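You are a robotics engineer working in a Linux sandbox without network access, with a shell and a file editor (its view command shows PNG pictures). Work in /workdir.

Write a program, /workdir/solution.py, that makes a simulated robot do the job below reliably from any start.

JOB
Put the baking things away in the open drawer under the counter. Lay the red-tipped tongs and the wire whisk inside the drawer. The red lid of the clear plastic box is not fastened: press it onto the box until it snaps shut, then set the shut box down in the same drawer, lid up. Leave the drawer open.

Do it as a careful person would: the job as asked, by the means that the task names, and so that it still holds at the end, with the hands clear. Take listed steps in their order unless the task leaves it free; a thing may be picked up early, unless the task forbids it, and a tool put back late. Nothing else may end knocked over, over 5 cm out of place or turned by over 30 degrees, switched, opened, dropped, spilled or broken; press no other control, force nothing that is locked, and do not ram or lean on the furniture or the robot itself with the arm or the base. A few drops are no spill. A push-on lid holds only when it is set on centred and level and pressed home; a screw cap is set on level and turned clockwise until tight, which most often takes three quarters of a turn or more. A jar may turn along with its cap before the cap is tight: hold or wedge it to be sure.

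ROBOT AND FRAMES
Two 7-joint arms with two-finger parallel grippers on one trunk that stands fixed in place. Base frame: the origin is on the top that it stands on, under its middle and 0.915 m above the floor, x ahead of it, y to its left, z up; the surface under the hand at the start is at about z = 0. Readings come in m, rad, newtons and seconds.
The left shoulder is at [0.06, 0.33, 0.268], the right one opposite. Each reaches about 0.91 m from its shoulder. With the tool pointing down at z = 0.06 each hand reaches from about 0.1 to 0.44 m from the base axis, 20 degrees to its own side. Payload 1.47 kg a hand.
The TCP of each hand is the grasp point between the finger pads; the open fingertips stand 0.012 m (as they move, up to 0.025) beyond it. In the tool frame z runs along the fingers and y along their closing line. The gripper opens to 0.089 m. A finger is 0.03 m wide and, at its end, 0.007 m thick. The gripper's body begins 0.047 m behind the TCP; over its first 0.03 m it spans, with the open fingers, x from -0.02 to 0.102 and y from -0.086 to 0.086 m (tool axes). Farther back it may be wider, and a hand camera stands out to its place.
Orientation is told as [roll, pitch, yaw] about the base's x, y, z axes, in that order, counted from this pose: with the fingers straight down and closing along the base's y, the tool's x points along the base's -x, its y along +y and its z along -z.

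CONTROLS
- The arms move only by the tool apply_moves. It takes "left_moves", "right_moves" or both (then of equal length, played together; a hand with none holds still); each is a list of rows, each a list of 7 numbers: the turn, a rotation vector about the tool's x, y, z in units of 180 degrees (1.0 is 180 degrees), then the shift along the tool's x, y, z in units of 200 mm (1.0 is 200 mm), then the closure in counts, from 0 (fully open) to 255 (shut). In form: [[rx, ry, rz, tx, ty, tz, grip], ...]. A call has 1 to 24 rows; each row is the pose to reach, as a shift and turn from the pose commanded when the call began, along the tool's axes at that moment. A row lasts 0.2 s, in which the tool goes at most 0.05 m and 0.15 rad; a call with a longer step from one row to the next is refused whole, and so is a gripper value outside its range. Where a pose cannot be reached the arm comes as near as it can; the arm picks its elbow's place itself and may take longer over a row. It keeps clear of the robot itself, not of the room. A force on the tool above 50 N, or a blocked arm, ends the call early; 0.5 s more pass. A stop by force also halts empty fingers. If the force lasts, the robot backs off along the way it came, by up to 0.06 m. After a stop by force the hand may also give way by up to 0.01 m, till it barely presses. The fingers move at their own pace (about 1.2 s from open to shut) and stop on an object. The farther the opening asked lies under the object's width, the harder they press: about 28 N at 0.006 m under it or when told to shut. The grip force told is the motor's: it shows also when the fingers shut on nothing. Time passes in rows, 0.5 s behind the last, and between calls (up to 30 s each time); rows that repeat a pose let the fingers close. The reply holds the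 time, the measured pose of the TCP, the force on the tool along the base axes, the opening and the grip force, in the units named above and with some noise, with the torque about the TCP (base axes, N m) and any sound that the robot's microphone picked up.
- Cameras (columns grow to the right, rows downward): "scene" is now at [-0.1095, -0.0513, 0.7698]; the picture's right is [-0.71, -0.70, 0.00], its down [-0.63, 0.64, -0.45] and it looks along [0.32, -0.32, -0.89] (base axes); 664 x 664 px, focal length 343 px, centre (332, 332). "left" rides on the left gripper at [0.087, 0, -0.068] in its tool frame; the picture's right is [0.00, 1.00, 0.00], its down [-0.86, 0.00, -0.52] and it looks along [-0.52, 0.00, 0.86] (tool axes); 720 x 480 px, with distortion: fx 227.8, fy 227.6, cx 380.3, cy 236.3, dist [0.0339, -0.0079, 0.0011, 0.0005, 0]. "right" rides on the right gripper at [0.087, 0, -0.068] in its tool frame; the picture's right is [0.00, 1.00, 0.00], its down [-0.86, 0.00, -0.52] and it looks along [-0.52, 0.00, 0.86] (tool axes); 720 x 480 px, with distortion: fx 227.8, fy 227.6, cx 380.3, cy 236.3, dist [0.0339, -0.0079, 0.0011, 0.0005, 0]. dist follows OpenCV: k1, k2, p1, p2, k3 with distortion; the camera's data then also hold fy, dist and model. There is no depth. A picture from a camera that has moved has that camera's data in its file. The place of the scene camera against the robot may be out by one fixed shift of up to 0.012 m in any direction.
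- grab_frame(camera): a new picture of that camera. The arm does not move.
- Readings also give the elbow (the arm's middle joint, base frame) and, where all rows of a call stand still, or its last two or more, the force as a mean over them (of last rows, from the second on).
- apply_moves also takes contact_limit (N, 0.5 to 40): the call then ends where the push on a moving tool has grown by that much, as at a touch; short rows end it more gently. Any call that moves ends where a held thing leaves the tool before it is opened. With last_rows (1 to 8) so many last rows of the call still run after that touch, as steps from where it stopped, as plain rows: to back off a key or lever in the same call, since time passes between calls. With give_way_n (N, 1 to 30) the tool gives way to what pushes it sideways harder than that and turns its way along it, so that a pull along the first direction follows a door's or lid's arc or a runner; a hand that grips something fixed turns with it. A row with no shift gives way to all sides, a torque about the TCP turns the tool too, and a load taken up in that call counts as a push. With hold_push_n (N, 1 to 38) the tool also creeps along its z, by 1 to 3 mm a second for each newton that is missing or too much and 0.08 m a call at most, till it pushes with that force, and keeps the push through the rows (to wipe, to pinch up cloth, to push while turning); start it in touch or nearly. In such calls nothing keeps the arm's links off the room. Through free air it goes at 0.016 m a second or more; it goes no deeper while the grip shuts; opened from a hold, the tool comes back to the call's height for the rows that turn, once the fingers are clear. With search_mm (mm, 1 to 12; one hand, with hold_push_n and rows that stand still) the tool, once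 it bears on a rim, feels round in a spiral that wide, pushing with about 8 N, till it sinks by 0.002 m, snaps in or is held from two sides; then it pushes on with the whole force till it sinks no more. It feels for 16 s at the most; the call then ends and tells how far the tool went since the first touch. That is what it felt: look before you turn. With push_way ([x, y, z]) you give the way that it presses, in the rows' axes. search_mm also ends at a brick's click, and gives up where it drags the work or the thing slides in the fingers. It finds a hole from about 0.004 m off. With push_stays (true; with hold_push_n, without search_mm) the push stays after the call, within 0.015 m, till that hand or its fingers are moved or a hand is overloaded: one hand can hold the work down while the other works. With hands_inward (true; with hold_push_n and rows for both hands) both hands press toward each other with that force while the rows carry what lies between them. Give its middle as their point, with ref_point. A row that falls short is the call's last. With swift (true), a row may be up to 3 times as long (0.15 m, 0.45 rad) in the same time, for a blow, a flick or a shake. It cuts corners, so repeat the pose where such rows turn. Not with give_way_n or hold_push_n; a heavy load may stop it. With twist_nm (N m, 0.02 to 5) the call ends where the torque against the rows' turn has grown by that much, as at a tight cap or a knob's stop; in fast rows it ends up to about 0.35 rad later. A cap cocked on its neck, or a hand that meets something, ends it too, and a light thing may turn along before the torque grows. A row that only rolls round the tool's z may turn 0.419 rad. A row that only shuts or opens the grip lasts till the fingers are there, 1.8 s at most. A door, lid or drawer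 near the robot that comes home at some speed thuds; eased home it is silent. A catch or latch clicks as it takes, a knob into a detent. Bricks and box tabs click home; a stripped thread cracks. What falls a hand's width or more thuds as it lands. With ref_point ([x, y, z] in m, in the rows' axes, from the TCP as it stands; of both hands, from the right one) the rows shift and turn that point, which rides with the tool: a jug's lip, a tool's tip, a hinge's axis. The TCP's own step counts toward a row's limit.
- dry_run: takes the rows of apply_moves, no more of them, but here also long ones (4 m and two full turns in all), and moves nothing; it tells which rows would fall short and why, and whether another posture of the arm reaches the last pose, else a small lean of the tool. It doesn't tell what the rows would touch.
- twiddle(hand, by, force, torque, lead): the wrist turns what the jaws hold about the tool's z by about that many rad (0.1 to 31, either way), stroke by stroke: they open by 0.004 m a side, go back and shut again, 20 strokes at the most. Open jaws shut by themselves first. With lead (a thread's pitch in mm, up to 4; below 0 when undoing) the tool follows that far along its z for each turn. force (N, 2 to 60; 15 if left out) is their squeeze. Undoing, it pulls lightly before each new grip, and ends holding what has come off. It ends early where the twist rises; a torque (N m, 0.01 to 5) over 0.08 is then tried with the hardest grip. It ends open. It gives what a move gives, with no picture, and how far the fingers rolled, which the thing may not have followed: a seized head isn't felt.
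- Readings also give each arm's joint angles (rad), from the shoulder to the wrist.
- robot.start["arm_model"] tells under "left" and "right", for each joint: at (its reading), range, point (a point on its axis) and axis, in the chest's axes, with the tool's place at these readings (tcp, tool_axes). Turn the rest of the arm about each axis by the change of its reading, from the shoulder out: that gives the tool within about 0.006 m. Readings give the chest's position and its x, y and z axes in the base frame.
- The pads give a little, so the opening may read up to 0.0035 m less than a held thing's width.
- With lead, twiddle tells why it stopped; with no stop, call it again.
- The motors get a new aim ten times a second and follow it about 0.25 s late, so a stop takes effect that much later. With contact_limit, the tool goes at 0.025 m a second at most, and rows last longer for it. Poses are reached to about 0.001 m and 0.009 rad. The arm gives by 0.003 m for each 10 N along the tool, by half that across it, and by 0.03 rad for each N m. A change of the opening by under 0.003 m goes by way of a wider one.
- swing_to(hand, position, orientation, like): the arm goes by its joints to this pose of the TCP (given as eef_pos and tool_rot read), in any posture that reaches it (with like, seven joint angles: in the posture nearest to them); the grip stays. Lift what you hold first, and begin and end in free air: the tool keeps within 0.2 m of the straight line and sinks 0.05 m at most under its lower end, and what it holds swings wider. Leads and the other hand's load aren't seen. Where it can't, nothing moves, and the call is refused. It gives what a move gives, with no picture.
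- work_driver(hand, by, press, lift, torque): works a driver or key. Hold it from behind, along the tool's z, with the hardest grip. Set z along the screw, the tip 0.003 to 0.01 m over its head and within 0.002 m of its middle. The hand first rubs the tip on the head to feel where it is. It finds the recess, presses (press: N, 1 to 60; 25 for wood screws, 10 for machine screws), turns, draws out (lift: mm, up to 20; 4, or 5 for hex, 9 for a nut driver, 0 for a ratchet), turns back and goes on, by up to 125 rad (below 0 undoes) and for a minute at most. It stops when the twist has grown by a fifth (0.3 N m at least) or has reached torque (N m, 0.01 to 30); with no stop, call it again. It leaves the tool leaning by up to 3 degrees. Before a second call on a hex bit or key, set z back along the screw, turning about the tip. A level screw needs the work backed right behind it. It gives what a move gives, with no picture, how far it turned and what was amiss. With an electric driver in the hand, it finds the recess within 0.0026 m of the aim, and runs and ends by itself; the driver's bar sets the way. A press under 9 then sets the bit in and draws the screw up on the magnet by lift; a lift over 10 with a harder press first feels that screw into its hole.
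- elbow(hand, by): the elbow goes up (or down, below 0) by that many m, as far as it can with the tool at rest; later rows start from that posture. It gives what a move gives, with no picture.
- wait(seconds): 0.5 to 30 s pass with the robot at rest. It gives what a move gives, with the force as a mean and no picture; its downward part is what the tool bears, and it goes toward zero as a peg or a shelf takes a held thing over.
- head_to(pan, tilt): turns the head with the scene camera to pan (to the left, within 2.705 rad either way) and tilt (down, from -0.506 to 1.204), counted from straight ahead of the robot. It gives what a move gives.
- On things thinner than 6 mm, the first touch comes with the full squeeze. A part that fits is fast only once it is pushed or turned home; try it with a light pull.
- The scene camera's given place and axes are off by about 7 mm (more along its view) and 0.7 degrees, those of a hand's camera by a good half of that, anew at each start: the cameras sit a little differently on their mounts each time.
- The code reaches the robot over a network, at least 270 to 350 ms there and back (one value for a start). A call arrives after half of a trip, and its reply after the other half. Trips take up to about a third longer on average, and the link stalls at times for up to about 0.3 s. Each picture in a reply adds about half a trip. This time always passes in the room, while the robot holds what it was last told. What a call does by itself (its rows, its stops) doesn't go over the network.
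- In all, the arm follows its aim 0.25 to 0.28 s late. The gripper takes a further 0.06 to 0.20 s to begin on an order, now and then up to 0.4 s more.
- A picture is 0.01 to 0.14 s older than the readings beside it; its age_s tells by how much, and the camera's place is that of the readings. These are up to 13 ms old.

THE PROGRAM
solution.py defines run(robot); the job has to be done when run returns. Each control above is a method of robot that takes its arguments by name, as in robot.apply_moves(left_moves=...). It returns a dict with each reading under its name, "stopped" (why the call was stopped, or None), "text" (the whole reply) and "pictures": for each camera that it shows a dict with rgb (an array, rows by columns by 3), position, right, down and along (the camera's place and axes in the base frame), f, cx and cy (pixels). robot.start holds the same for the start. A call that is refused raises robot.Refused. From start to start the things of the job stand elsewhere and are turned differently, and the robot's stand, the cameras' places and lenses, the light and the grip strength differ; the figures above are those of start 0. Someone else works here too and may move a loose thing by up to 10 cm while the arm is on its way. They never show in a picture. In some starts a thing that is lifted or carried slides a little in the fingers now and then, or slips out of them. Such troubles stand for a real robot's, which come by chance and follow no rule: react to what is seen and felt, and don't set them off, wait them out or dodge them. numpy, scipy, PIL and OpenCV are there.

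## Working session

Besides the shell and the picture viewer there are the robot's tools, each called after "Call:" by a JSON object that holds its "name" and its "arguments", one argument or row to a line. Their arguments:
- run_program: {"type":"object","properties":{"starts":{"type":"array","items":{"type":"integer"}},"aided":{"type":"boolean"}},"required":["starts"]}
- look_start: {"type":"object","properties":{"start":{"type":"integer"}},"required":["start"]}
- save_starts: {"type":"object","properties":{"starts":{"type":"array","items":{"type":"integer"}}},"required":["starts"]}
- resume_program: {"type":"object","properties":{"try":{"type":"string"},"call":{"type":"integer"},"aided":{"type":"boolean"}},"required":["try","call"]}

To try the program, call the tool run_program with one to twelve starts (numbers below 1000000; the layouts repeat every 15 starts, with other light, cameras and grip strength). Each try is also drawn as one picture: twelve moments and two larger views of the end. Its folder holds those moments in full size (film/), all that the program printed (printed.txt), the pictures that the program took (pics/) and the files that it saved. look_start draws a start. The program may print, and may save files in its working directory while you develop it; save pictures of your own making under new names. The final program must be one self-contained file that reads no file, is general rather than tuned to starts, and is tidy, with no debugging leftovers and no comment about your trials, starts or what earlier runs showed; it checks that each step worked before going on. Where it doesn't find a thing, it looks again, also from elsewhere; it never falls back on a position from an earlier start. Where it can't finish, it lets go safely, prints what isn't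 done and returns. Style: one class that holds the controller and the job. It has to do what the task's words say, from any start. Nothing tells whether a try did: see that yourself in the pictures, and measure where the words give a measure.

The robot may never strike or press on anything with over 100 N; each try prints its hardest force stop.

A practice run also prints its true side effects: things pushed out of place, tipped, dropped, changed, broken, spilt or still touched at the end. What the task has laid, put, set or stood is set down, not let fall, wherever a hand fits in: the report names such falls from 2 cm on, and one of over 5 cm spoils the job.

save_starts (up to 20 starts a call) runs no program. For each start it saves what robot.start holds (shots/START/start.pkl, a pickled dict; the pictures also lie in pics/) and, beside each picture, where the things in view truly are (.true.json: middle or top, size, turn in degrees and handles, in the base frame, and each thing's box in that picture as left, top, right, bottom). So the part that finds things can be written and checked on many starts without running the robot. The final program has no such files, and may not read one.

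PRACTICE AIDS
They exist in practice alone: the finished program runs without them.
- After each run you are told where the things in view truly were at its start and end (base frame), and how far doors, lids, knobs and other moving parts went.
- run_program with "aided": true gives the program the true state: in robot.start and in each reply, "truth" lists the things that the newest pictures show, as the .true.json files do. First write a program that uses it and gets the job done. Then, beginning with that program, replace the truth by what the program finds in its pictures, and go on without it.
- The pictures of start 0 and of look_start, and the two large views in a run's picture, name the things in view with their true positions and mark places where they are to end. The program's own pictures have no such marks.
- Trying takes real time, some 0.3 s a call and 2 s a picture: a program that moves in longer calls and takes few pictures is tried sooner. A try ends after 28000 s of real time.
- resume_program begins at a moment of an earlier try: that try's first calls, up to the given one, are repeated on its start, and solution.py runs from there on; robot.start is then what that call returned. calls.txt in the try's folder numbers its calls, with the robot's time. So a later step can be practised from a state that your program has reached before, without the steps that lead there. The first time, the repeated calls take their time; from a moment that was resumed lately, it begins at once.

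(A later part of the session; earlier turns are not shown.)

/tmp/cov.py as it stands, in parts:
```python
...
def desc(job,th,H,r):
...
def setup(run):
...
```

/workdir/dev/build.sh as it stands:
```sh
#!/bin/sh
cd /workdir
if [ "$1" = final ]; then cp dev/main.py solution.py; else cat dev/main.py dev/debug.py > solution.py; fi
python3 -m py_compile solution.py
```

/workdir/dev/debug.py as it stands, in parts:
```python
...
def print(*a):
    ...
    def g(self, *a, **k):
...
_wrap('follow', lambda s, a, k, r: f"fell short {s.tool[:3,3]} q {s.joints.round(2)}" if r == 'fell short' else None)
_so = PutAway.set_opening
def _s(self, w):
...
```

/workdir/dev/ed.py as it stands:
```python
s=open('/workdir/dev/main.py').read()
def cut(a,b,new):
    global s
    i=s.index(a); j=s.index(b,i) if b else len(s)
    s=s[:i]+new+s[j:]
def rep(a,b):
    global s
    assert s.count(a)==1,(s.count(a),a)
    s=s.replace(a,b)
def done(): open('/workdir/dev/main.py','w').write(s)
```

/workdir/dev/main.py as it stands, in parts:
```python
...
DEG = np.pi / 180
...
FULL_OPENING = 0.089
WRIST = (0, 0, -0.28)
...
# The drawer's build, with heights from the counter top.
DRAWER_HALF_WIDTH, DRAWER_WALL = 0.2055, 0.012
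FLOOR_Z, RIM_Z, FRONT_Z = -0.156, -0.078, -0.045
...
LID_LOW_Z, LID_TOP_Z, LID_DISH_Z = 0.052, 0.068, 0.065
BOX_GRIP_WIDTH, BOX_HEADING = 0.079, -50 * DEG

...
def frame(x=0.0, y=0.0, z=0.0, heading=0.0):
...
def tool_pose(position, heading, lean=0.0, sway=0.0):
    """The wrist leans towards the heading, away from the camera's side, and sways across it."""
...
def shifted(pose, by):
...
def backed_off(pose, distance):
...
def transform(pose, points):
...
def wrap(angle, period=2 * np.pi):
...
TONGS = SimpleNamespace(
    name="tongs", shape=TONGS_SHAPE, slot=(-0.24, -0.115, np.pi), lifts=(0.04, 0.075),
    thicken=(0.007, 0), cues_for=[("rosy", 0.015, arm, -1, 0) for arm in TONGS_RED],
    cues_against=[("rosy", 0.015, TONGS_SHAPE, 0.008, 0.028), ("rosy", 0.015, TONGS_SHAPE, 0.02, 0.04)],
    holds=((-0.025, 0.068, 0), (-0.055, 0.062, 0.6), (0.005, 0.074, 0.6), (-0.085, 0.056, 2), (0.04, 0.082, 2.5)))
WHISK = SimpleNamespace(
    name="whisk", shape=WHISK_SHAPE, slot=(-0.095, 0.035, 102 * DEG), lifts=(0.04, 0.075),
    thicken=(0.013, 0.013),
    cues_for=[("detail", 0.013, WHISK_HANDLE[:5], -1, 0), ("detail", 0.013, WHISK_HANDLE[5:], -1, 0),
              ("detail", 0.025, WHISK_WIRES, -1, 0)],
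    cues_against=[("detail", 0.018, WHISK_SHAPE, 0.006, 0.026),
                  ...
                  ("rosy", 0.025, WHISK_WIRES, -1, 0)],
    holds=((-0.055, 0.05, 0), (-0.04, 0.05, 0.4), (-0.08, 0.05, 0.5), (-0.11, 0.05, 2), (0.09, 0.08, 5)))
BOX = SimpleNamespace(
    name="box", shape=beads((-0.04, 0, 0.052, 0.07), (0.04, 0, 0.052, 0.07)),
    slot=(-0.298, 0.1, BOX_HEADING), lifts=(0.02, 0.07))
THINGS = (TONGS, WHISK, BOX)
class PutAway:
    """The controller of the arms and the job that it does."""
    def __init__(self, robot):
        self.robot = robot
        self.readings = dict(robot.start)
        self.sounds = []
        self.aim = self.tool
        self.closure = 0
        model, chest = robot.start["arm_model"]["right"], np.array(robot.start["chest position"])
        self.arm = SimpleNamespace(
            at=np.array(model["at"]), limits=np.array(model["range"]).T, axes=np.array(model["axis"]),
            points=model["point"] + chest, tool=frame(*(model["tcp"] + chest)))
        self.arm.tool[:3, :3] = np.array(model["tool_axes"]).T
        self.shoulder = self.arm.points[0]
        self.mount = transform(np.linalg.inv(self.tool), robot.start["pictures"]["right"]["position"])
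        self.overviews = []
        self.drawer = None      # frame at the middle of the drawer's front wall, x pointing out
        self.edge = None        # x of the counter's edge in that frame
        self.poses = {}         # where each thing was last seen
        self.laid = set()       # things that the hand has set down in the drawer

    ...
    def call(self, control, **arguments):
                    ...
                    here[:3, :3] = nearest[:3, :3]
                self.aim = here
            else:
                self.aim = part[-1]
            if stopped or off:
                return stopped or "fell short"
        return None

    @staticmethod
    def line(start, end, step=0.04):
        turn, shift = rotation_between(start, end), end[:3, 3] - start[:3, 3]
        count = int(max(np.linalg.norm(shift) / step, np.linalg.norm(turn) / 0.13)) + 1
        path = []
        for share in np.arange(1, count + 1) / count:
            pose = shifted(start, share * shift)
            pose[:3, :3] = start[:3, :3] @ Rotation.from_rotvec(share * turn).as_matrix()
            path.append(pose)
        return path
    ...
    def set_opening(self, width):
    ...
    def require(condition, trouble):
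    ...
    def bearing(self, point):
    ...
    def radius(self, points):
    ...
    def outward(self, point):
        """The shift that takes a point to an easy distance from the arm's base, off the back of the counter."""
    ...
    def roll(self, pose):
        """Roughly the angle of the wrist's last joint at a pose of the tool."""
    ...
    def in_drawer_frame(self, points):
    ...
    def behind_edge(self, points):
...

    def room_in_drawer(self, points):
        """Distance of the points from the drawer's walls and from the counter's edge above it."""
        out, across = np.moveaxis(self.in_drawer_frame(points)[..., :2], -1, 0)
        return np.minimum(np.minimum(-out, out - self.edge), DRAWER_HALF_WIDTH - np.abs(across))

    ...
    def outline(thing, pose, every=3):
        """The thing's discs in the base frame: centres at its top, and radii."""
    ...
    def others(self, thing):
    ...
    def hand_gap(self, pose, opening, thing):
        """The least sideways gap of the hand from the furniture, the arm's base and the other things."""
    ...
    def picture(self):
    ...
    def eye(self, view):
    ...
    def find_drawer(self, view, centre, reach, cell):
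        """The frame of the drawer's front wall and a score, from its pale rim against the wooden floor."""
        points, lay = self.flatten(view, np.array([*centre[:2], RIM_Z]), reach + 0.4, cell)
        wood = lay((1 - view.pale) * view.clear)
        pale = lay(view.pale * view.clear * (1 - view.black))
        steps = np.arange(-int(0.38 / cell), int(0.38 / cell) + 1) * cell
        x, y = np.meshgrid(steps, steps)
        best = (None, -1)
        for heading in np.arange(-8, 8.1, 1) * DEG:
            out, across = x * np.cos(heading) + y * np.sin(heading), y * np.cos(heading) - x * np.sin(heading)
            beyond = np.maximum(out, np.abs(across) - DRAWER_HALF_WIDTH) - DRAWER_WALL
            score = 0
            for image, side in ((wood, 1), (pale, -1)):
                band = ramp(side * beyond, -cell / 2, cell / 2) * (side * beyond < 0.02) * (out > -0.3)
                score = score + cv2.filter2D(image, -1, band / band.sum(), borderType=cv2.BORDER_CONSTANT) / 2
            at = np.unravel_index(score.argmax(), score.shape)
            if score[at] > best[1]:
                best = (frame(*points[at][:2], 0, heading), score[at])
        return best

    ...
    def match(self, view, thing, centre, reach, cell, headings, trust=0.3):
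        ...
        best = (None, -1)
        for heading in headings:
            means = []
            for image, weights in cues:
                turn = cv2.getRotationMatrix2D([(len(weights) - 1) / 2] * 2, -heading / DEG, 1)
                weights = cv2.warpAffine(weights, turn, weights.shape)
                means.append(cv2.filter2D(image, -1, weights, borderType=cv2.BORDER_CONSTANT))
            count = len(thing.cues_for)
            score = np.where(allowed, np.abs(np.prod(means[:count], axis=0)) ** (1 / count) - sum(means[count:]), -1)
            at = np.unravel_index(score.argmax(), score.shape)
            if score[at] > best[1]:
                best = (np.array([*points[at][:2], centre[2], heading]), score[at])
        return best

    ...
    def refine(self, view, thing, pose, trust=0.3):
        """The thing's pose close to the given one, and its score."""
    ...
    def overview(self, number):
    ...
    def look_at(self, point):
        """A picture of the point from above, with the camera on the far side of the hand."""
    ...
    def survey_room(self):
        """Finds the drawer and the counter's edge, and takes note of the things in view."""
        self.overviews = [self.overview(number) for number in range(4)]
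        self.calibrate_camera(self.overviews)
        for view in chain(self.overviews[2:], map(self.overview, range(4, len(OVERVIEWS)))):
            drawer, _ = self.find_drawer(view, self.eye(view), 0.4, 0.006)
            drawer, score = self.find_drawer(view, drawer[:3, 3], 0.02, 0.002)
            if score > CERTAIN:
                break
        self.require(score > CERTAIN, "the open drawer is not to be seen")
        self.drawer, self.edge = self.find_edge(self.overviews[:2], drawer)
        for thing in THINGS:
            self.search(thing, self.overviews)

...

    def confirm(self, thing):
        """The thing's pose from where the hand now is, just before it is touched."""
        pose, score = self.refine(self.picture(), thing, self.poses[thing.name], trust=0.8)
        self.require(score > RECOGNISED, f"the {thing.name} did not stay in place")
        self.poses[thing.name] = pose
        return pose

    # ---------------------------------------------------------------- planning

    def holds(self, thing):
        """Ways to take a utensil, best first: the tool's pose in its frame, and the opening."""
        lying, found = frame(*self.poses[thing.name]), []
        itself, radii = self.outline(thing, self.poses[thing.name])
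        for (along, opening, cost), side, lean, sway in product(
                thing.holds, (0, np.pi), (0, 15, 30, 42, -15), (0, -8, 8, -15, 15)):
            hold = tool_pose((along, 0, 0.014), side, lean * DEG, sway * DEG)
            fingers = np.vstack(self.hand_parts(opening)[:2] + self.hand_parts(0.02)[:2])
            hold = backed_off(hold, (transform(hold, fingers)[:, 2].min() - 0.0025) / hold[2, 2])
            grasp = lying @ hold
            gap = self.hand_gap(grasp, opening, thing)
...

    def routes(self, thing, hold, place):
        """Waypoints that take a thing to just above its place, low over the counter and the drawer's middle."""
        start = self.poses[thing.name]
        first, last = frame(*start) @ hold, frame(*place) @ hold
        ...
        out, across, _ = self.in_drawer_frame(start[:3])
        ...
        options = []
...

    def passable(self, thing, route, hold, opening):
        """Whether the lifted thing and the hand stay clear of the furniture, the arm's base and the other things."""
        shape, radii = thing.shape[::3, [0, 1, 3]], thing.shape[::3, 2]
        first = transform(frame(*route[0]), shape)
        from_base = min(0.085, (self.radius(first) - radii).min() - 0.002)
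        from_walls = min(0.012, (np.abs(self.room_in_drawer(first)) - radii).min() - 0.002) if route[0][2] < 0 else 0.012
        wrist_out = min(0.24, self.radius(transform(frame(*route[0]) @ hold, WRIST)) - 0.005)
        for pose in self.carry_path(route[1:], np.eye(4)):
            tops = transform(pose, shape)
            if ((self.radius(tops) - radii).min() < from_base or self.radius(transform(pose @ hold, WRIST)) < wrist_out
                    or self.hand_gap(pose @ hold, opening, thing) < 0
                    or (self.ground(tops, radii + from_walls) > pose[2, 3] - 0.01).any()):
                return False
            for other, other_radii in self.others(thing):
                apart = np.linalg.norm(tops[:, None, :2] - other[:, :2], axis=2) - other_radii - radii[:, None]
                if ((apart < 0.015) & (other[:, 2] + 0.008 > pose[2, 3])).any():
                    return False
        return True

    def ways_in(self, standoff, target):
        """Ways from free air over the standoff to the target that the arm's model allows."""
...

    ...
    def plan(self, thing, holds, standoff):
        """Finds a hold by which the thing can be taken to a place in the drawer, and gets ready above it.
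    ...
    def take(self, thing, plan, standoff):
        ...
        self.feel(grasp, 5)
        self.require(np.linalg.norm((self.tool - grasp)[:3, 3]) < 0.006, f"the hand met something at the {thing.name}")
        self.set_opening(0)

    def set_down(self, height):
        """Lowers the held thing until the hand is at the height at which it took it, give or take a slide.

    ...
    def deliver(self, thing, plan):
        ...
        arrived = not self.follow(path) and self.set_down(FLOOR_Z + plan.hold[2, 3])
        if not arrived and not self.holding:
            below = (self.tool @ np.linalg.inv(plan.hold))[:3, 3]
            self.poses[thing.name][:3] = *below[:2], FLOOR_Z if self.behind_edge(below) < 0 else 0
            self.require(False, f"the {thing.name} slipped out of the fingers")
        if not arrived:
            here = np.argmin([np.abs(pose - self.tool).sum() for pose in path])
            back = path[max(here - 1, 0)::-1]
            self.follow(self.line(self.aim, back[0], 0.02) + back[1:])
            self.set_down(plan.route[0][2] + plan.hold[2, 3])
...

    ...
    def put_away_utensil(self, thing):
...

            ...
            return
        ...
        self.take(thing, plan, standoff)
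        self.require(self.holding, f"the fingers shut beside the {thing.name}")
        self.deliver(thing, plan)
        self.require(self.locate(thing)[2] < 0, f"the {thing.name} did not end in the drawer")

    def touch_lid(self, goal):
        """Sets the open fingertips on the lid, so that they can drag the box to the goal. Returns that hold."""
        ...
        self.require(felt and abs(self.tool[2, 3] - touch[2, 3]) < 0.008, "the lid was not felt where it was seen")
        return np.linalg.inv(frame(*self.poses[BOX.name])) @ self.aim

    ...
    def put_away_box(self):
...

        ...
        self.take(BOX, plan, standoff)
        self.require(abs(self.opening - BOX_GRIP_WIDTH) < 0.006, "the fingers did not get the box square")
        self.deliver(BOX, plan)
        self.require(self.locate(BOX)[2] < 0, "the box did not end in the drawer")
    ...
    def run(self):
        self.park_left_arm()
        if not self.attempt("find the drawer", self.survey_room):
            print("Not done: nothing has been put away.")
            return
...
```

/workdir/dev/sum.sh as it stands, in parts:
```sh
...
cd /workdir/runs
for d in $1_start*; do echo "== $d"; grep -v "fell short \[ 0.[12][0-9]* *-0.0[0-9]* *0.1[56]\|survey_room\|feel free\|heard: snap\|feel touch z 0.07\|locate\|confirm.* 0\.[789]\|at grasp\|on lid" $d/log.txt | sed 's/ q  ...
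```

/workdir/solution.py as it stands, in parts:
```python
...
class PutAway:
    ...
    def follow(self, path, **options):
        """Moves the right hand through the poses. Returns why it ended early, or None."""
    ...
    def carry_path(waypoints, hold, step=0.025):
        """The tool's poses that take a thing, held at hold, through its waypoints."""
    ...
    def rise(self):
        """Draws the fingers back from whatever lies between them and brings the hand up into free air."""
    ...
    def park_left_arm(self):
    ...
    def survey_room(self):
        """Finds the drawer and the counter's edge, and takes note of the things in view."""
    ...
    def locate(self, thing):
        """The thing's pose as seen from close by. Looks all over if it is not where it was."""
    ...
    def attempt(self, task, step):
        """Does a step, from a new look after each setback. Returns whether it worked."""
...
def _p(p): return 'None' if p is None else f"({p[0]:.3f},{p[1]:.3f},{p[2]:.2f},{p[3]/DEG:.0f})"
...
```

```bash
cd /workdir; python3 - <<'EOF'
exec(open('dev/ed.py').read())
cut("    def confirm(self", "    # ---------------------------------------------------------------- planning", '''    def confirm(self, thing):
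        """The thing's pose from where the hand now is, close to it.

        A poor match counts as a move, unless a look from above has since shown the thing in that very place.
        """
        expected = self.poses[thing.name]
        pose, score = self.refine(self.picture(), thing, expected, trust=0.8)
        if score < thing.in_place:
            seen_again = any(np.linalg.norm(expected[:3] - place) < 0.015 for place in self.doubted)
            self.doubted.append(expected[:3].copy())
            self.require(seen_again, f"the {thing.name} did not stay in place")
            return expected
        if thing is not BOX:
            along = frame(*expected)[:3, 0]
            pose[:3] -= along * (along @ (pose - expected)[:3])
        self.poses[thing.name] = pose
        return pose

''')
rep('''        self.laid = set()  ''','''        self.doubted = []       # places at which a close look failed to show a thing
        self.laid = set()  ''')
rep('''lifts=(0.04, 0.075),
    thicken=(0.007, 0),''','''lifts=(0.04, 0.075),
    grip=(0.007, 0.02), in_place=0.75, thicken=(0.007, 0),
   ''')
rep('''    thicken=(0.013, 0.013),
''','''    grip=(0.016, 0.024), in_place=0.58, thicken=(0.013, 0.013),
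''')
rep(", (-0.11, 0.05, 2), (0.09, 0.08, 5)))",", (-0.11, 0.05, 2)))")
rep("slot=(-0.298, 0.1, BOX_HEADING), lifts=(0.02, 0.07))","slot=(-0.298, 0.1, BOX_HEADING), lifts=(0.02, 0.07), grip=(0.073, 0.085), in_place=0.65)")
rep("BOX_GRIP_WIDTH, BOX_HEADING = 0.079, -50 * DEG","BOX_HEADING = -50 * DEG")
rep('''f"the hand met something at the {thing.name}")
        self.set_opening(0)
''','''f"the hand met something at the {thing.name}")
        self.confirm(thing)
        self.set_opening(0)
        self.require(thing.grip[0] < self.opening < thing.grip[1], f"the fingers did not get the {thing.name} as meant")
''')
rep('''        self.require(self.holding, f"the fingers shut beside the {thing.name}")
''','')
rep('''        self.require(abs(self.opening - BOX_GRIP_WIDTH) < 0.006, "the fingers did not get the box square")
''','')
rep("        return np.linalg.inv(frame(*self.poses[BOX.name])) @ self.aim","        return np.linalg.inv(frame(*self.confirm(BOX))) @ self.aim")
done()
d=open('dev/debug.py').read(); d=d[:d.index('_so = PutAway.set_opening')]; open('dev/debug.py','w').write(d)
EOF
sed -n 78,104p dev/main.py; OMP_NUM_THREADS=1 timeout 560 python3 /tmp/cov2.py 3 7
```

```text
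    return np.stack([np.interp(along, knots[:, 0], column) for column in knots.T], axis=1)


def tongs_arm(side, start=-0.135, end=0.129):
    return beads(*[(s, side * (0.0198 + 0.105 * s), 0.005, 0.03) for s in (start, end)])


TONGS_SHAPE = np.vstack([tongs_arm(-1), tongs_arm(1)])
TONGS_RED = [np.vstack([tongs_arm(side, -0.108, 0.029), tongs_arm(side, 0.081), [(-0.133, 0, 0.008, 0.03)]])
             for side in (-1, 1)]
WHISK_HANDLE = beads((-0.124, 0, 0.0105, 0.022), (-0.03, 0, 0.0105, 0.028))
WHISK_WIRES = beads((-0.015, 0, 0.005, 0.03), (0.02, 0, 0.012, 0.035), (0.05, 0, 0.02, 0.045),
                    (0.09, 0, 0.027, 0.054), (0.116, 0, 0.026, 0.054))
WHISK_SHAPE = np.vstack([WHISK_HANDLE, WHISK_WIRES])

# A cue is a layer of the picture, averaged at some height over a band near to far outside some discs:
# (layer, height, discs, near, far). A hold is (place along the thing, opening, reluctance).
# The slot is the pose wished for in the drawer's frame: x, y, heading.
TONGS = SimpleNamespace(
    name="tongs", shape=TONGS_SHAPE, slot=(-0.24, -0.115, np.pi), lifts=(0.04, 0.075),
    grip=(0.007, 0.02), in_place=0.75, thicken=(0.007, 0),
    cues_for=[("rosy", 0.015, arm, -1, 0) for arm in TONGS_RED],
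    cues_against=[("rosy", 0.015, TONGS_SHAPE, 0.008, 0.028), ("rosy", 0.015, TONGS_SHAPE, 0.02, 0.04)],
    holds=((-0.025, 0.068, 0), (-0.055, 0.062, 0.6), (0.005, 0.074, 0.6), (-0.085, 0.056, 2), (0.04, 0.082, 2.5)))
WHISK = SimpleNamespace(
    name="whisk", shape=WHISK_SHAPE, slot=(-0.095, 0.035, 102 * DEG), lifts=(0.04, 0.075),
    grip=(0.016, 0.024), in_place=0.58, thicken=(0.013, 0.013),
208 0
013_start7 tongs (0.041,-0.441,-169) gap 0.12 #5/41 s 0.046 side 0 lean 15 sway -15 lift 0.075 rT 0.140 rW 0.240 turn -191 to [-0.24  -0.115] 0 12s
013_start7 tongs (0.049,-0.432,-169) gap 0.12 #4/30 s 0.050 side -0 lean 30 sway 0 lift 0.075 rT 0.126 rW 0.241 turn -11 to [-0.24  -0.103] -180 12s
```

```bash
cd /workdir; cat > /tmp/covb.py <<'EOF'
exec(open('/tmp/cov.py').read().split("if __name__")[0])
class Stop(Exception): pass
def stop(self,*a): raise Stop()
PutAway.go=stop
PutAway.rise=lambda s:None
PutAway.set_opening=lambda s,w:None
PutAway.picture_=PutAway.picture
rng=np.random.default_rng(0)
for run in ('013_start4','013_start9'):
    job=setup(run); job.arm.limits[1][3]=3.11; P=job.poses['box'].copy(); bad=0; job.picture=lambda:None
    for k in range(120):
        a=rng.uniform(0,2*np.pi); d=rng.uniform(0.04,0.1); p=P+[d*np.cos(a),d*np.sin(a),0,rng.uniform(-45,45)*DEG]
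        if job.behind_edge(p[:3])<0.02: continue
        res=[]
        for f in (lambda:job.look_at(p[:3]), lambda:job.touch_lid(p), job.line_up_box):
            job.poses['box']=p.copy()
            try: f(); res.append('')
            except Stop: res.append('')
            except RuntimeError as e: res.append(str(e))
        if any(res): bad+=1; print(run,p[:2],round(p[3]/DEG),res)
    print(run,bad)
EOF
OMP_NUM_THREADS=1 python3 /tmp/covb.py | tail -30; python3 - <<'EOF'
import json
for f in ('/workdir/shots/4/pics','/workdir/shots/4'):
    import glob; print(glob.glob(f+'/*'))
EOF
```

```text
013_start4 0
013_start9 0
['/workdir/shots/4/pics/000_scene.png', '/workdir/shots/4/pics/000_left.json', '/workdir/shots/4/pics/000_left.png', '/workdir/shots/4/pics/000_scene.json', '/workdir/shots/4/pics/000_scene.true.json', '/workdir/shots/4/pics/000_right.true.json', '/workdir/shots/4/pics/000_right.png', '/workdir/shots/4/pics/000_left.true.json', '/workdir/shots/4/pics/000_right.json']
['/workdir/shots/4/start.pkl', '/workdir/shots/4/pics']
```

```bash
cd /workdir; dev/build.sh; cat > dev/emul_box.py <<'EOF'


def run(robot):
    job = PutAway(robot); rng = np.random.default_rng(int(robot.start['pictures']['right']['rgb'].sum()))
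    job.park_left_arm(); job.survey_room()
    job.attempt('lid', job.shut_lid)
    p = job.locate(BOX)
    while True:
        a = rng.uniform(0, 2 * np.pi); goal = p + [0.1 * np.cos(a), 0.1 * np.sin(a), 0, rng.uniform(-35, 35) * DEG]
        if job.behind_edge(goal[:3]) > 0.035 and goal[0] > 0.11: break
    print('Not: displaced to', _p(goal))
    hold = job.touch_lid(goal)
    job.follow([job.aim] * 3 + job.carry_path([job.poses['box'], goal], hold, step=0.008), hold_push_n=6)
    job.rise(); job.poses['box'] = p
    job.attempt('box', job.put_away_box)
EOF
cat dev/emul_box.py >> solution.py
```

```text
(no output)
```

Call:
{"name": "run_program", "arguments": {
  "starts": [19,21,23,30,31,32],
  "aided": true
}}

```text
start 19: the program ran to its end; ended at 111 s after 65 calls; force stops 0; side effects: none; picture: runs/016_start19/film.png
truly, at the start (base frame, m): tongs middle [-0.049, -0.502, 0.015], turned 157.0 degrees; narrow cupboard drawer inside top [0.412, -0.46, -0.156], turned 90.0 degrees; whisk middle [0.119, -0.773, 0.027], turned -9.0 degrees; food box middle [0.17, -0.02, 0.03], turned 90.0 degrees; lid middle [0.17, -0.02, 0.061], turned 90.0 degrees
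truly, at the end (base frame, m): tongs middle [-0.049, -0.502, 0.015], turned 157.0 degrees; narrow cupboard drawer inside top [0.412, -0.46, -0.156], turned 90.0 degrees; whisk middle [0.119, -0.773, 0.027], turned -9.0 degrees; lid middle [0.361, -0.36, -0.096], turned 129.0 degrees; narrow cupboard drawer middle [0.478, -0.46, -0.137], slid to 0.475 (shut 0.0, open 0.475)
truly, parts that move: narrow cupboard drawer slides from 0 (shut) to 475 (open) mm: 475 at the start, 475 to 475 on the way, 475 at the end; left wide cupboard door turns from 0 (shut) to 108 (open) degrees: 0 at the start, 0 to 0 on the way, 0 at the end; narrow cupboard door turns from 0 (shut) to 108 (open) degrees: 0 at the start, 0 to 0 on the way, 0 at the end
Not: displaced to (0.131,-0.112,0.00,113)

start 21: the program ran to its end; ended at 137 s after 75 calls; force stops 0; side effects: none; picture: runs/016_start21/film.png
truly, at the start (base frame, m): tongs middle [0.032, -0.535, 0.015], turned 37.0 degrees; narrow cupboard drawer inside top [0.412, -0.46, -0.156], turned 90.0 degrees; whisk middle [0.118, -0.861, 0.027], turned 162.0 degrees; food box middle [0.17, -0.02, 0.03], turned 90.0 degrees; lid middle [0.17, -0.02, 0.061], turned 90.0 degrees; black slotted spoon middle [-0.15, -0.805, 0.015], turned -90.0 degrees; blender power key middle [-0.281, -0.7, 0.096], slid to -0.0 (shut 0.0, open 0.002); blender pulse key middle [-0.281, -0.64, 0.096], slid to -0.0 (shut 0.0, open 0.002)
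truly, at the end (base frame, m): tongs middle [0.032, -0.535, 0.015], turned 37.0 degrees; narrow cupboard drawer inside top [0.412, -0.46, -0.156], turned 90.0 degrees; whisk middle [0.118, -0.861, 0.027], turned 162.0 degrees; lid middle [0.361, -0.362, -0.097], turned 130.0 degrees; narrow cupboard drawer middle [0.478, -0.46, -0.137], slid to 0.475 (shut 0.0, open 0.475)
truly, parts that move: blender power key slides from 0 (shut) to 2 (open) mm: -0 at the start, -0 to -0 on the way, -0 at the end; blender pulse key slides from 0 (shut) to 2 (open) mm: -0 at the start, -0 to -0 on the way, -0 at the end; left wide cupboard door turns from 0 (shut) to 108 (open) degrees: 0 at the start, 0 to 0 on the way, 0 at the end; narrow cupboard drawer slides from 0 (shut) to 475 (open) mm: 475 at the start, 475 to 475 on the way, 475 at the end; narrow cupboard door turns from 0 (shut) to 108 (open) degrees: 0 at the start, 0 to 0 on the way, 0 at the end
Not: displaced to (0.150,0.077,0.00,95)

start 23: the program ran to its end; ended at 141 s after 76 calls; force stops 0; side effects: none; picture: runs/016_start23/film.png
truly, at the start (base frame, m): tongs middle [0.073, -0.773, 0.015], turned -159.0 degrees; narrow cupboard drawer inside top [0.412, -0.46, -0.156], turned 90.0 degrees; whisk middle [0.113, -0.511, 0.027], turned -41.0 degrees; food box middle [0.17, -0.02, 0.03], turned 90.0 degrees; lid middle [0.17, -0.02, 0.061], turned 90.0 degrees
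truly, at the end (base frame, m): tongs middle [0.073, -0.773, 0.015], turned -159.0 degrees; narrow cupboard drawer inside top [0.412, -0.46, -0.156], turned 90.0 degrees; whisk middle [0.113, -0.511, 0.027], turned -41.0 degrees; lid middle [0.359, -0.36, -0.096], turned 130.0 degrees; narrow cupboard drawer middle [0.478, -0.46, -0.137], slid to 0.475 (shut 0.0, open 0.475)
truly, parts that move: left wide cupboard door turns from 0 (shut) to 108 (open) degrees: 0 at the start, 0 to 0 on the way, 0 at the end; narrow cupboard drawer slides from 0 (shut) to 475 (open) mm: 475 at the start, 475 to 475 on the way, 475 at the end; narrow cupboard door turns from 0 (shut) to 108 (open) degrees: 0 at the start, 0 to 0 on the way, 0 at the end
Not: displaced to (0.199,0.075,0.00,112)

start 30: the program ran to its end; ended at 121 s after 67 calls; force stops 0; side effects: none; picture: runs/016_start30/film.png
truly, at the start (base frame, m): tongs middle [0.16, -0.687, 0.015], turned -167.0 degrees; narrow cupboard drawer inside top [0.462, -0.46, -0.156], turned 90.0 degrees; whisk middle [-0.007, -0.492, 0.027], turned -155.0 degrees; food box middle [0.22, -0.02, 0.03], turned 90.0 degrees; lid middle [0.22, -0.02, 0.061], turned 90.0 degrees; black slotted spoon middle [-0.1, -0.805, 0.015], turned -90.0 degrees; blender power key middle [-0.231, -0.7, 0.096], slid to -0.0 (shut 0.0, open 0.002); blender pulse key middle [-0.231, -0.64, 0.096], slid to -0.0 (shut 0.0, open 0.002); blender jar middle [-0.331, -0.645, 0.257], turned 90.0 degrees; browning dial middle [-0.228, -0.862, 0.049], turned to 100.0 degrees (shut 0.0, open 240.0); open bag of shredded cheese middle [-0.185, -0.988, 0.095], turned 88.0 degrees
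truly, at the end (base frame, m): tongs middle [0.16, -0.687, 0.015], turned -167.0 degrees; narrow cupboard drawer inside top [0.462, -0.46, -0.156], turned 90.0 degrees; whisk middle [-0.007, -0.492, 0.027], turned -155.0 degrees; lid middle [0.406, -0.359, -0.097], turned 130.0 degrees; narrow cupboard drawer middle [0.528, -0.46, -0.137], slid to 0.4749 (shut 0.0, open 0.475)
truly, parts that move: blender power key slides from 0 (shut) to 2 (open) mm: -0 at the start, -0 to -0 on the way, -0 at the end; blender pulse key slides from 0 (shut) to 2 (open) mm: -0 at the start, -0 to -0 on the way, -0 at the end; browning dial turns from 0 (shut) to 240 (open) degrees: 100 at the start, 100 to 100 on the way, 100 at the end; narrow cupboard drawer slides from 0 (shut) to 475 (open) mm: 475 at the start, 474.9 to 475 on the way, 474.9 at the end; left wide cupboard door turns from 0 (shut) to 108 (open) degrees: 0 at the start, 0 to 0 on the way, 0 at the end; narrow cupboard door turns from 0 (shut) to 108 (open) degrees: 0 at the start, 0 to 0 on the way, 0 at the end
Not: displaced to (0.121,-0.043,0.00,58)

start 31: the program ran to its end; ended at 119 s after 66 calls; force stops 0; side effects: none; picture: runs/016_start31/film.png
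truly, at the start (base frame, m): tongs middle [0.101, -0.631, 0.015], turned -6.0 degrees; narrow cupboard drawer inside top [0.462, -0.46, -0.156], turned 90.0 degrees; whisk middle [0.11, -0.888, 0.027], turned -50.0 degrees; food box middle [0.22, -0.02, 0.03], turned 90.0 degrees; lid middle [0.22, -0.02, 0.061], turned 90.0 degrees; black slotted spoon middle [-0.1, -0.805, 0.015], turned -90.0 degrees; blender power key middle [-0.231, -0.7, 0.096], slid to -0.0 (shut 0.0, open 0.002); blender pulse key middle [-0.231, -0.64, 0.096], slid to -0.0 (shut 0.0, open 0.002); blender jar middle [-0.331, -0.645, 0.257], turned 90.0 degrees; browning dial middle [-0.228, -0.862, 0.049], turned to 100.0 degrees (shut 0.0, open 240.0); open bag of shredded cheese middle [-0.185, -0.988, 0.095], turned 88.0 degrees
truly, at the end (base frame, m): tongs middle [0.101, -0.631, 0.015], turned -6.0 degrees; narrow cupboard drawer inside top [0.462, -0.46, -0.156], turned 90.0 degrees; whisk middle [0.11, -0.888, 0.027], turned -50.0 degrees; lid middle [0.416, -0.358, -0.096], turned 129.0 degrees; narrow cupboard drawer middle [0.528, -0.46, -0.137], slid to 0.475 (shut 0.0, open 0.475)
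truly, parts that move: blender power key slides from 0 (shut) to 2 (open) mm: -0 at the start, -0 to -0 on the way, -0 at the end; blender pulse key slides from 0 (shut) to 2 (open) mm: -0 at the start, -0 to -0 on the way, -0 at the end; browning dial turns from 0 (shut) to 240 (open) degrees: 100 at the start, 100 to 100 on the way, 100 at the end; narrow cupboard drawer slides from 0 (shut) to 475 (open) mm: 475 at the start, 475 to 475 on the way, 475 at the end; left wide cupboard door turns from 0 (shut) to 108 (open) degrees: 0 at the start, 0 to 0 on the way, 0 at the end; narrow cupboard door turns from 0 (shut) to 108 (open) degrees: 0 at the start, 0 to 0 on the way, 0 at the end
Not: displaced to (0.124,-0.049,0.00,99)

start 32: the program ran to its end; ended at 125 s after 66 calls; force stops 0; side effects: none; picture: runs/016_start32/film.png
truly, at the start (base frame, m): tongs middle [-0.033, -0.556, 0.015], turned -14.0 degrees; narrow cupboard drawer inside top [0.462, -0.46, -0.156], turned 90.0 degrees; whisk middle [0.095, -0.663, 0.027], turned 180.0 degrees; food box middle [0.22, -0.02, 0.03], turned 90.0 degrees; lid middle [0.22, -0.02, 0.061], turned 90.0 degrees
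truly, at the end (base frame, m): tongs middle [-0.033, -0.556, 0.015], turned -14.0 degrees; narrow cupboard drawer inside top [0.462, -0.46, -0.156], turned 90.0 degrees; whisk middle [0.095, -0.663, 0.027], turned 180.0 degrees; lid middle [0.408, -0.357, -0.097], turned 129.0 degrees; narrow cupboard drawer middle [0.527, -0.46, -0.137], slid to 0.475 (shut 0.0, open 0.475)
truly, parts that move: blender power key slides from 0 (shut) to 2 (open) mm: -0 at the start, -0 to -0 on the way, -0 at the end; blender pulse key slides from 0 (shut) to 2 (open) mm: -0 at the start, -0 to -0 on the way, -0 at the end; narrow cupboard drawer slides from 0 (shut) to 475 (open) mm: 475 at the start, 475 to 475 on the way, 475 at the end; left wide cupboard door turns from 0 (shut) to 108 (open) degrees: 0 at the start, 0 to 0 on the way, 0 at the end; narrow cupboard door turns from 0 (shut) to 108 (open) degrees: 0 at the start, 0 to 0 on the way, 0 at the end
Not: displaced to (0.134,-0.075,0.00,108)
```

```bash
cd /workdir; for s in 21 30; do grep -v "survey_room\|feel free\|heard: snap\|feel touch z 0.07\|fell short" runs/016_start$s/log.txt | sed 's/ q \[.*//' | cut -c1-150; done
```

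```text
[24s] locate v5 box (0.169,-0.022,0.00,90) 0.92 err(-2,1,0)
   confirm v6 box 0.95 shift [-0.  2. -0.] err(-0,1,0)
   confirm v7 box 0.90 shift [ 0.  0. -1.] err(-0,1,-0)
[42s] locate v8 box (0.169,-0.022,0.00,90) 0.90 err(-3,1,0)
Not: displaced to (0.150,0.077,0.00,95)
   confirm v9 box 0.91 shift [-0.  2. -0.] err(-0,1,0)
   confirm v10 box 0.89 shift [ 0.  0. -1.] err(-0,2,-0)
[78s] locate v16 box (0.150,0.074,0.00,96) 0.89 err(-2,2,1)
   confirm v17 box 0.91 shift [-0.  2.  0.] err(-1,2,1)
   confirm v18 box 0.90 shift [ 0.  1. -0.] err(0,2,0)
[99s] locate v20 box (0.166,0.018,0.00,133) 0.91 err(-2,1,0)
[104s] plan box #0 hold [0.053 0.    0.024] side -0 lean 70 sway 0 lift 0.020 shares [-0.0, 1.0] turn -3 to (0.361,-0.362,-0.12,-50)
   confirm v21 box 0.88 shift [-2.  3.  0.] err(1,0,0)
   confirm v22 box 0.85 shift [ 0. -0.  0.] err(1,0,0)
[114s] take width 0.0786
[125s] feel touch z -0.1324 short 7.1 w 0.0786
[136s] locate v23 box (0.360,-0.362,-0.16,130) 0.83 err(1,1,-0)
[25s] locate v5 box (0.218,-0.023,0.00,90) 0.90 err(-3,2,0)
   confirm v6 box 0.95 shift [-1.  3.  0.] err(1,3,0)
   confirm v7 box 0.88 shift [ 1.  0. -0.] err(1,2,0)
[41s] locate v8 box (0.218,-0.023,0.00,90) 0.88 err(-3,2,0)
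Not: displaced to (0.121,-0.043,0.00,58)
   confirm v9 box 0.93 shift [5. 3. 0.] err(1,-3,1)
   confirm v10 box 0.88 shift [-0.  0.  0.] err(0,-3,1)
[62s] locate v12 box (0.118,-0.046,0.00,59) 0.86 err(-4,-1,1)
   confirm v13 box 0.91 shift [-1.  6. -1.] err(0,3,-0)
   confirm v14 box 0.90 shift [ 1.  1. -0.] err(0,2,-0)
[84s] locate v16 box (0.213,-0.047,0.00,135) 0.88 err(-1,3,1)
[89s] plan box #0 hold [0.053 0.    0.024] side -0 lean 70 sway 0 lift 0.020 shares [-0.0, 1.0] turn -4 to (0.406,-0.359,-0.12,-50)
   confirm v17 box 0.79 shift [1. 2. 0.] err(-0,1,1)
   confirm v18 box 0.83 shift [-1.  1. -0.] err(1,0,1)
[99s] take width 0.0782
[109s] feel touch z -0.1324 short 7.1 w 0.0780
[120s] locate v19 box (0.402,-0.357,-0.16,130) 0.82 err(4,2,0)
```

```bash
cd /workdir; python3 - <<'EOF'
exec(open('dev/ed.py').read())
cut("    def routes(self", "    def passable(self", '''    def courses(self, thing, place):
        """Courses to above a place in the drawer, all the way low over the counter or over the drawer.

        Each stop is a point, a height and the share of the thing's turn that is done by then.
        """
        start = self.poses[thing.name][:3]
        if start[2] < 0:
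            middle = transform(self.drawer, [self.edge / 2, 0, 0])
            for z in (FLOOR_Z + 0.035, FLOOR_Z + 0.065, -0.03):
                yield [(start, z, 0), (place, z, 1)]
                yield [(start, z, 0), (middle, z, 0), (middle, z, 1), (place, z, 1)]
            return
        out, across, _ = self.in_drawer_frame(start)
        away = start + self.outward(start)
        if across < -0.19:
            away = transform(self.drawer, [min(out, self.edge - 0.1), -0.19, 0])
        for at_gate, at_middle in ((np.clip(across, -0.06, 0.1), 0), (-0.12, -0.1)):
            gate = transform(self.drawer, [max(out, self.edge), at_gate, 0])
            middle = place if thing is BOX else transform(self.drawer, [self.edge / 2, at_middle, 0])
            for z, (early, late) in product(thing.lifts, ((0, 1), (0.4, 1), (0, 0), (1, 1))):
                yield [(start, z, 0), (away, z, 0), (gate, z, early), (middle, z, late), (middle, z, 1),
                       (place, -0.04, 1)]

    def routes(self, thing, hold, place):
        """The thing's poses along each course, turned the way round that suits the wrist."""
        start = self.poses[thing.name]
        first, last = frame(*start) @ hold, frame(*place) @ hold
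        turn = self.bearing(last[:3, 3]) - self.bearing(first[:3, 3]) - self.roll(last) + self.roll(first)
        for course in self.courses(thing, place):
            stops = course + [(place, FLOOR_Z + 0.035, 1)]
            yield [start] + [np.array([*point[:2], z, start[3] + done * turn]) for point, z, done in stops]

''')
rep('''        if not arrived and not self.holding:
''','''        if not arrived:
            self.call("wait", seconds=1.0)
        if not arrived and not self.holding:
''')
rep('''        best = (None, -1)
        for heading in headings:''','''        best = (None, -np.inf)
        for heading in headings:''')
rep('''            score = np.where(allowed, np.abs(np.prod(means[:count], axis=0)) ** (1 / count) - sum(means[count:]), -1)
''','''            score = np.abs(np.prod(means[:count], axis=0)) ** (1 / count) - sum(means[count:])
            score[~allowed] = -np.inf
''')
rep('''        self.park_left_arm()
        if not''','''        if not''')
rep('''        self.overviews = [self.overview(number) for number in range(4)]
''','''        self.park_left_arm()
        self.overviews = [self.overview(number) for number in range(4)]
''')
done()
EOF
sed -i 's/job.park_left_arm(); //' dev/emul_box.py
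cat > /tmp/cov3.py <<'EOF'
exec(open('/tmp/cov.py').read().split("if __name__")[0])
from multiprocessing import Pool
def boxplan(job):
    job.poses['box']=np.array([job.drawer[0,3]+job.edge-0.085,-0.02,0,BOX_HEADING])
    return job.plan(BOX,[(tool_pose((0.053, 0, 0.0245), 0, 70 * DEG),FULL_OPENING)],lambda g: shifted(g, -0.07 * g[:3, 2] * [1, 1, 0]))
def work(a):
    run,seed=a
    job=setup(run); job.arm.limits[1][3]=3.11
    P=dict(job.poses); rng=np.random.default_rng(seed); out=[]
    for k in range(6):
        th=(TONGS,WHISK)[k%2]
        job.poses={n:p.copy() for n,p in P.items()}
        if th is WHISK: job.poses['tongs']=np.r_[transform(job.drawer,[*TONGS.slot[:2],FLOOR_Z]),np.pi]
        while True:
            q=np.array([rng.uniform(-0.40,-0.05),rng.uniform(-0.18,0.18),FLOOR_Z]); p=np.r_[transform(job.drawer,q),rng.uniform(-np.pi,np.pi)]
            pts,r=job.outline(th,p); d=job.in_drawer_frame(pts)
            gap=min((np.linalg.norm(pts[:,None,:2]-o[:,:2],axis=2)-ro-r[:,None]).min() for o,ro in job.others(th))
            if gap>0 and (d[:,0]+r).max()<0 and (d[:,0]-r).min()>-0.48 and (abs(d[:,1])+r).max()<DRAWER_HALF_WIDTH: break
        job.poses[th.name]=p
        t0=time.time(); H=job.holds(th); r=job.plan(th,H,lambda g: backed_off(g,0.08)); s=desc(job,th,H,r); t=time.time()-t0
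        if r: job.poses[th.name]=np.array([*r.route[-1][:2],FLOOR_Z,r.route[-1][3]])
        ok=True
        if th is TONGS:
            H=job.holds(WHISK); w=job.plan(WHISK,H,lambda g: backed_off(g,0.08)); ok=w is not None
            if w: job.poses['whisk']=np.array([*w.route[-1][:2],FLOOR_Z,w.route[-1][3]])
        b=boxplan(job) is not None
        out.append((r is None,not(ok and b),f"{run[4:]} {th.name} ({q[0]:.3f},{q[1]:.3f},{wrap(p[3])/DEG:.0f}) gap {gap:.2f} {s} {t:.0f}s whisk {ok} box {b}"))
    return out
if __name__=='__main__':
    R=[x for o in Pool(2).map(work,[(r,s+100*i) for i,r in enumerate(('013_start4','013_start9')) for s in range(int(sys.argv[1]),int(sys.argv[2]))]) for x in o]
    print(len(R),sum(r[0] for r in R),sum(r[1] for r in R))
    for r in R:
        if r[0] or r[1]: print(r[2])
EOF
OMP_NUM_THREADS=1 timeout 560 python3 /tmp/cov3.py 0 8
```

```text
96 20 13
start4 tongs (-0.339,0.131,15) gap 0.23 NONE of 21 1s whisk True box False
start4 tongs (-0.357,0.061,53) gap 0.23 NONE of 35 2s whisk True box False
start4 whisk (-0.363,0.048,-43) gap 0.03 NONE of 0 1s whisk True box False
start4 whisk (-0.368,0.036,82) gap 0.01 NONE of 0 1s whisk True box True
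start4 tongs (-0.289,0.153,-10) gap 0.17 NONE of 8 1s whisk True box False
start4 tongs (-0.372,0.039,-44) gap 0.21 NONE of 22 2s whisk True box True
start4 whisk (-0.210,0.145,-8) gap 0.21 NONE of 6 1s whisk True box False
start4 tongs (-0.050,0.055,-96) gap 0.40 NONE of 0 1s whisk True box True
start4 tongs (-0.321,-0.072,134) gap 0.22 NONE of 159 2s whisk True box True
start4 whisk (-0.311,-0.020,2) gap 0.05 NONE of 27 2s whisk True box False
start4 tongs (-0.344,0.041,-164) gap 0.26 NONE of 141 2s whisk True box False
start4 tongs (-0.346,-0.084,137) gap 0.19 NONE of 98 2s whisk True box True
start9 tongs (-0.348,0.022,23) gap 0.33 NONE of 56 2s whisk True box False
start9 tongs (-0.314,0.024,164) gap 0.26 NONE of 176 2s whisk True box False
start9 whisk (-0.337,0.025,37) gap 0.06 NONE of 4 1s whisk True box True
start9 whisk (-0.355,0.061,-79) gap 0.00 NONE of 0 1s whisk True box False
start9 whisk (-0.339,0.096,-158) gap 0.13 NONE of 120 2s whisk True box False
start9 tongs (-0.356,-0.045,91) gap 0.28 NONE of 0 1s whisk True box True
start9 tongs (-0.296,0.142,-16) gap 0.17 NONE of 24 1s whisk True box False
start9 tongs (-0.352,0.057,-115) gap 0.23 NONE of 59 2s whisk True box False
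```

```bash
cd /workdir; python3 - <<'EOF'
exec(open('dev/ed.py').read())
cut("    def room_in_drawer(self", "    @staticmethod\n    def outline", '''    def room_in_drawer(self, points, low=False):
        """Distance of the points from the drawer's walls and, unless they pass low, from the counter above it."""
        out, across = np.moveaxis(self.in_drawer_frame(points)[..., :2], -1, 0)
        back = -DRAWER_LENGTH if low else self.edge
        return np.minimum(np.minimum(-out, out - back), DRAWER_HALF_WIDTH - np.abs(across))

    def ground(self, points, margin, low=False):
        """The height of the furniture within the margin around each point."""
        height = np.where(self.in_drawer_frame(points)[..., 0] > -margin, FRONT_Z, RIM_Z)
        height = np.where(self.behind_edge(points) > -margin, 0.0, height)
        return np.where(self.room_in_drawer(points, low) > margin, FLOOR_Z, height)

''')
rep("DRAWER_HALF_WIDTH, DRAWER_WALL = 0.2055, 0.012","DRAWER_LENGTH, DRAWER_HALF_WIDTH, DRAWER_WALL = 0.49, 0.2055, 0.012")
cut("    def passable(self", "    def ways_in(self", '''    def passable(self, thing, route, hold, opening):
        """Whether the lifted thing and the hand stay clear of the furniture, the arm's base and the other things."""
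        tops, radii = self.outline(thing, route[0])
        from_base = min(0.085, (self.radius(tops) - radii).min() - 0.002)
        from_walls = min(0.012, (self.room_in_drawer(tops, low=True) - radii).min() - 0.002) if route[0][2] < 0 else 0.012
        wrist_out = min(0.24, self.radius(transform(frame(*route[0]) @ hold, WRIST)) - 0.005)
        shape, _ = self.outline(thing, np.zeros(4))
        for pose in self.carry_path(route[1:], np.eye(4)):
            tops, bottom, tool = transform(pose, shape), pose[2, 3], pose @ hold
            below = self.ground(tops, radii + from_walls, low=tops[:, 2].max() < FRONT_Z - 0.01)
            if (below.max() > bottom - 0.01 or (self.radius(tops) - radii).min() < from_base
                    or self.radius(transform(tool, WRIST)) < wrist_out or self.hand_gap(tool, opening, thing) < 0):
                return False
            for other, other_radii in self.others(thing):
                apart = np.linalg.norm(tops[:, None, :2] - other[:, :2], axis=2) - other_radii - radii[:, None]
                if ((apart < 0.015) & (other[:, 2] + 0.008 > bottom)).any():
                    return False
        return True

''')
done()
EOF
OMP_NUM_THREADS=1 timeout 560 python3 /tmp/cov3.py 0 8
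```

```text
96 9 5
start4 whisk (-0.363,0.048,-43) gap 0.03 NONE of 0 1s whisk True box False
start4 whisk (-0.368,0.036,82) gap 0.01 NONE of 0 1s whisk True box True
start4 whisk (-0.210,0.145,-8) gap 0.21 NONE of 6 1s whisk True box False
start4 tongs (-0.050,0.055,-96) gap 0.40 NONE of 0 1s whisk True box True
start9 whisk (-0.337,0.025,37) gap 0.06 NONE of 4 1s whisk True box True
start9 whisk (-0.355,0.061,-79) gap 0.00 NONE of 0 1s whisk True box False
start9 tongs (-0.356,-0.045,91) gap 0.28 NONE of 0 1s whisk True box True
start9 whisk (-0.355,-0.018,-128) gap 0.01 NONE of 147 2s whisk True box False
start9 whisk (-0.300,-0.013,-21) gap 0.01 NONE of 32 3s whisk True box False
```

```bash
cd /workdir; python3 - <<'EOF'
exec(open('dev/ed.py').read())
rep("for z in (FLOOR_Z + 0.035, FLOOR_Z + 0.065, -0.03):","for z in (FLOOR_Z + 0.04, FLOOR_Z + 0.065, -0.03):")
rep("stops = course + [(place, FLOOR_Z + 0.035, 1)]","stops = course + [(place, FLOOR_Z + 0.04, 1)]")
done()
EOF
OMP_NUM_THREADS=1 timeout 300 python3 /tmp/cov3.py 0 8;  OMP_NUM_THREADS=1 timeout 260 python3 /tmp/cov2.py 7 9; dev/build.sh
```

```text
96 6 3
start4 whisk (-0.363,0.048,-43) gap 0.03 NONE of 0 1s whisk True box False
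start4 whisk (-0.368,0.036,82) gap 0.01 NONE of 0 1s whisk True box True
start4 whisk (-0.210,0.145,-8) gap 0.21 NONE of 6 1s whisk True box False
start4 tongs (-0.050,0.055,-96) gap 0.40 NONE of 0 1s whisk True box True
start9 whisk (-0.355,0.061,-79) gap 0.00 NONE of 0 1s whisk True box False
start9 tongs (-0.356,-0.045,91) gap 0.28 NONE of 0 1s whisk True box True
104 0
013_start7 tongs (0.048,-0.426,-169) gap 0.13 #4/25 s -0.097 side 180 lean 30 sway 8 lift 0.075 rT 0.116 rW 0.243 turn -11 to [-0.252 -0.103] 180 14s
013_start9 tongs (0.088,-0.429,5) gap 0.27 #2/35 s -0.095 side 180 lean 30 sway 0 lift 0.075 rT 0.127 rW 0.239 turn -185 to [-0.24 -0.09] 180 12s
```

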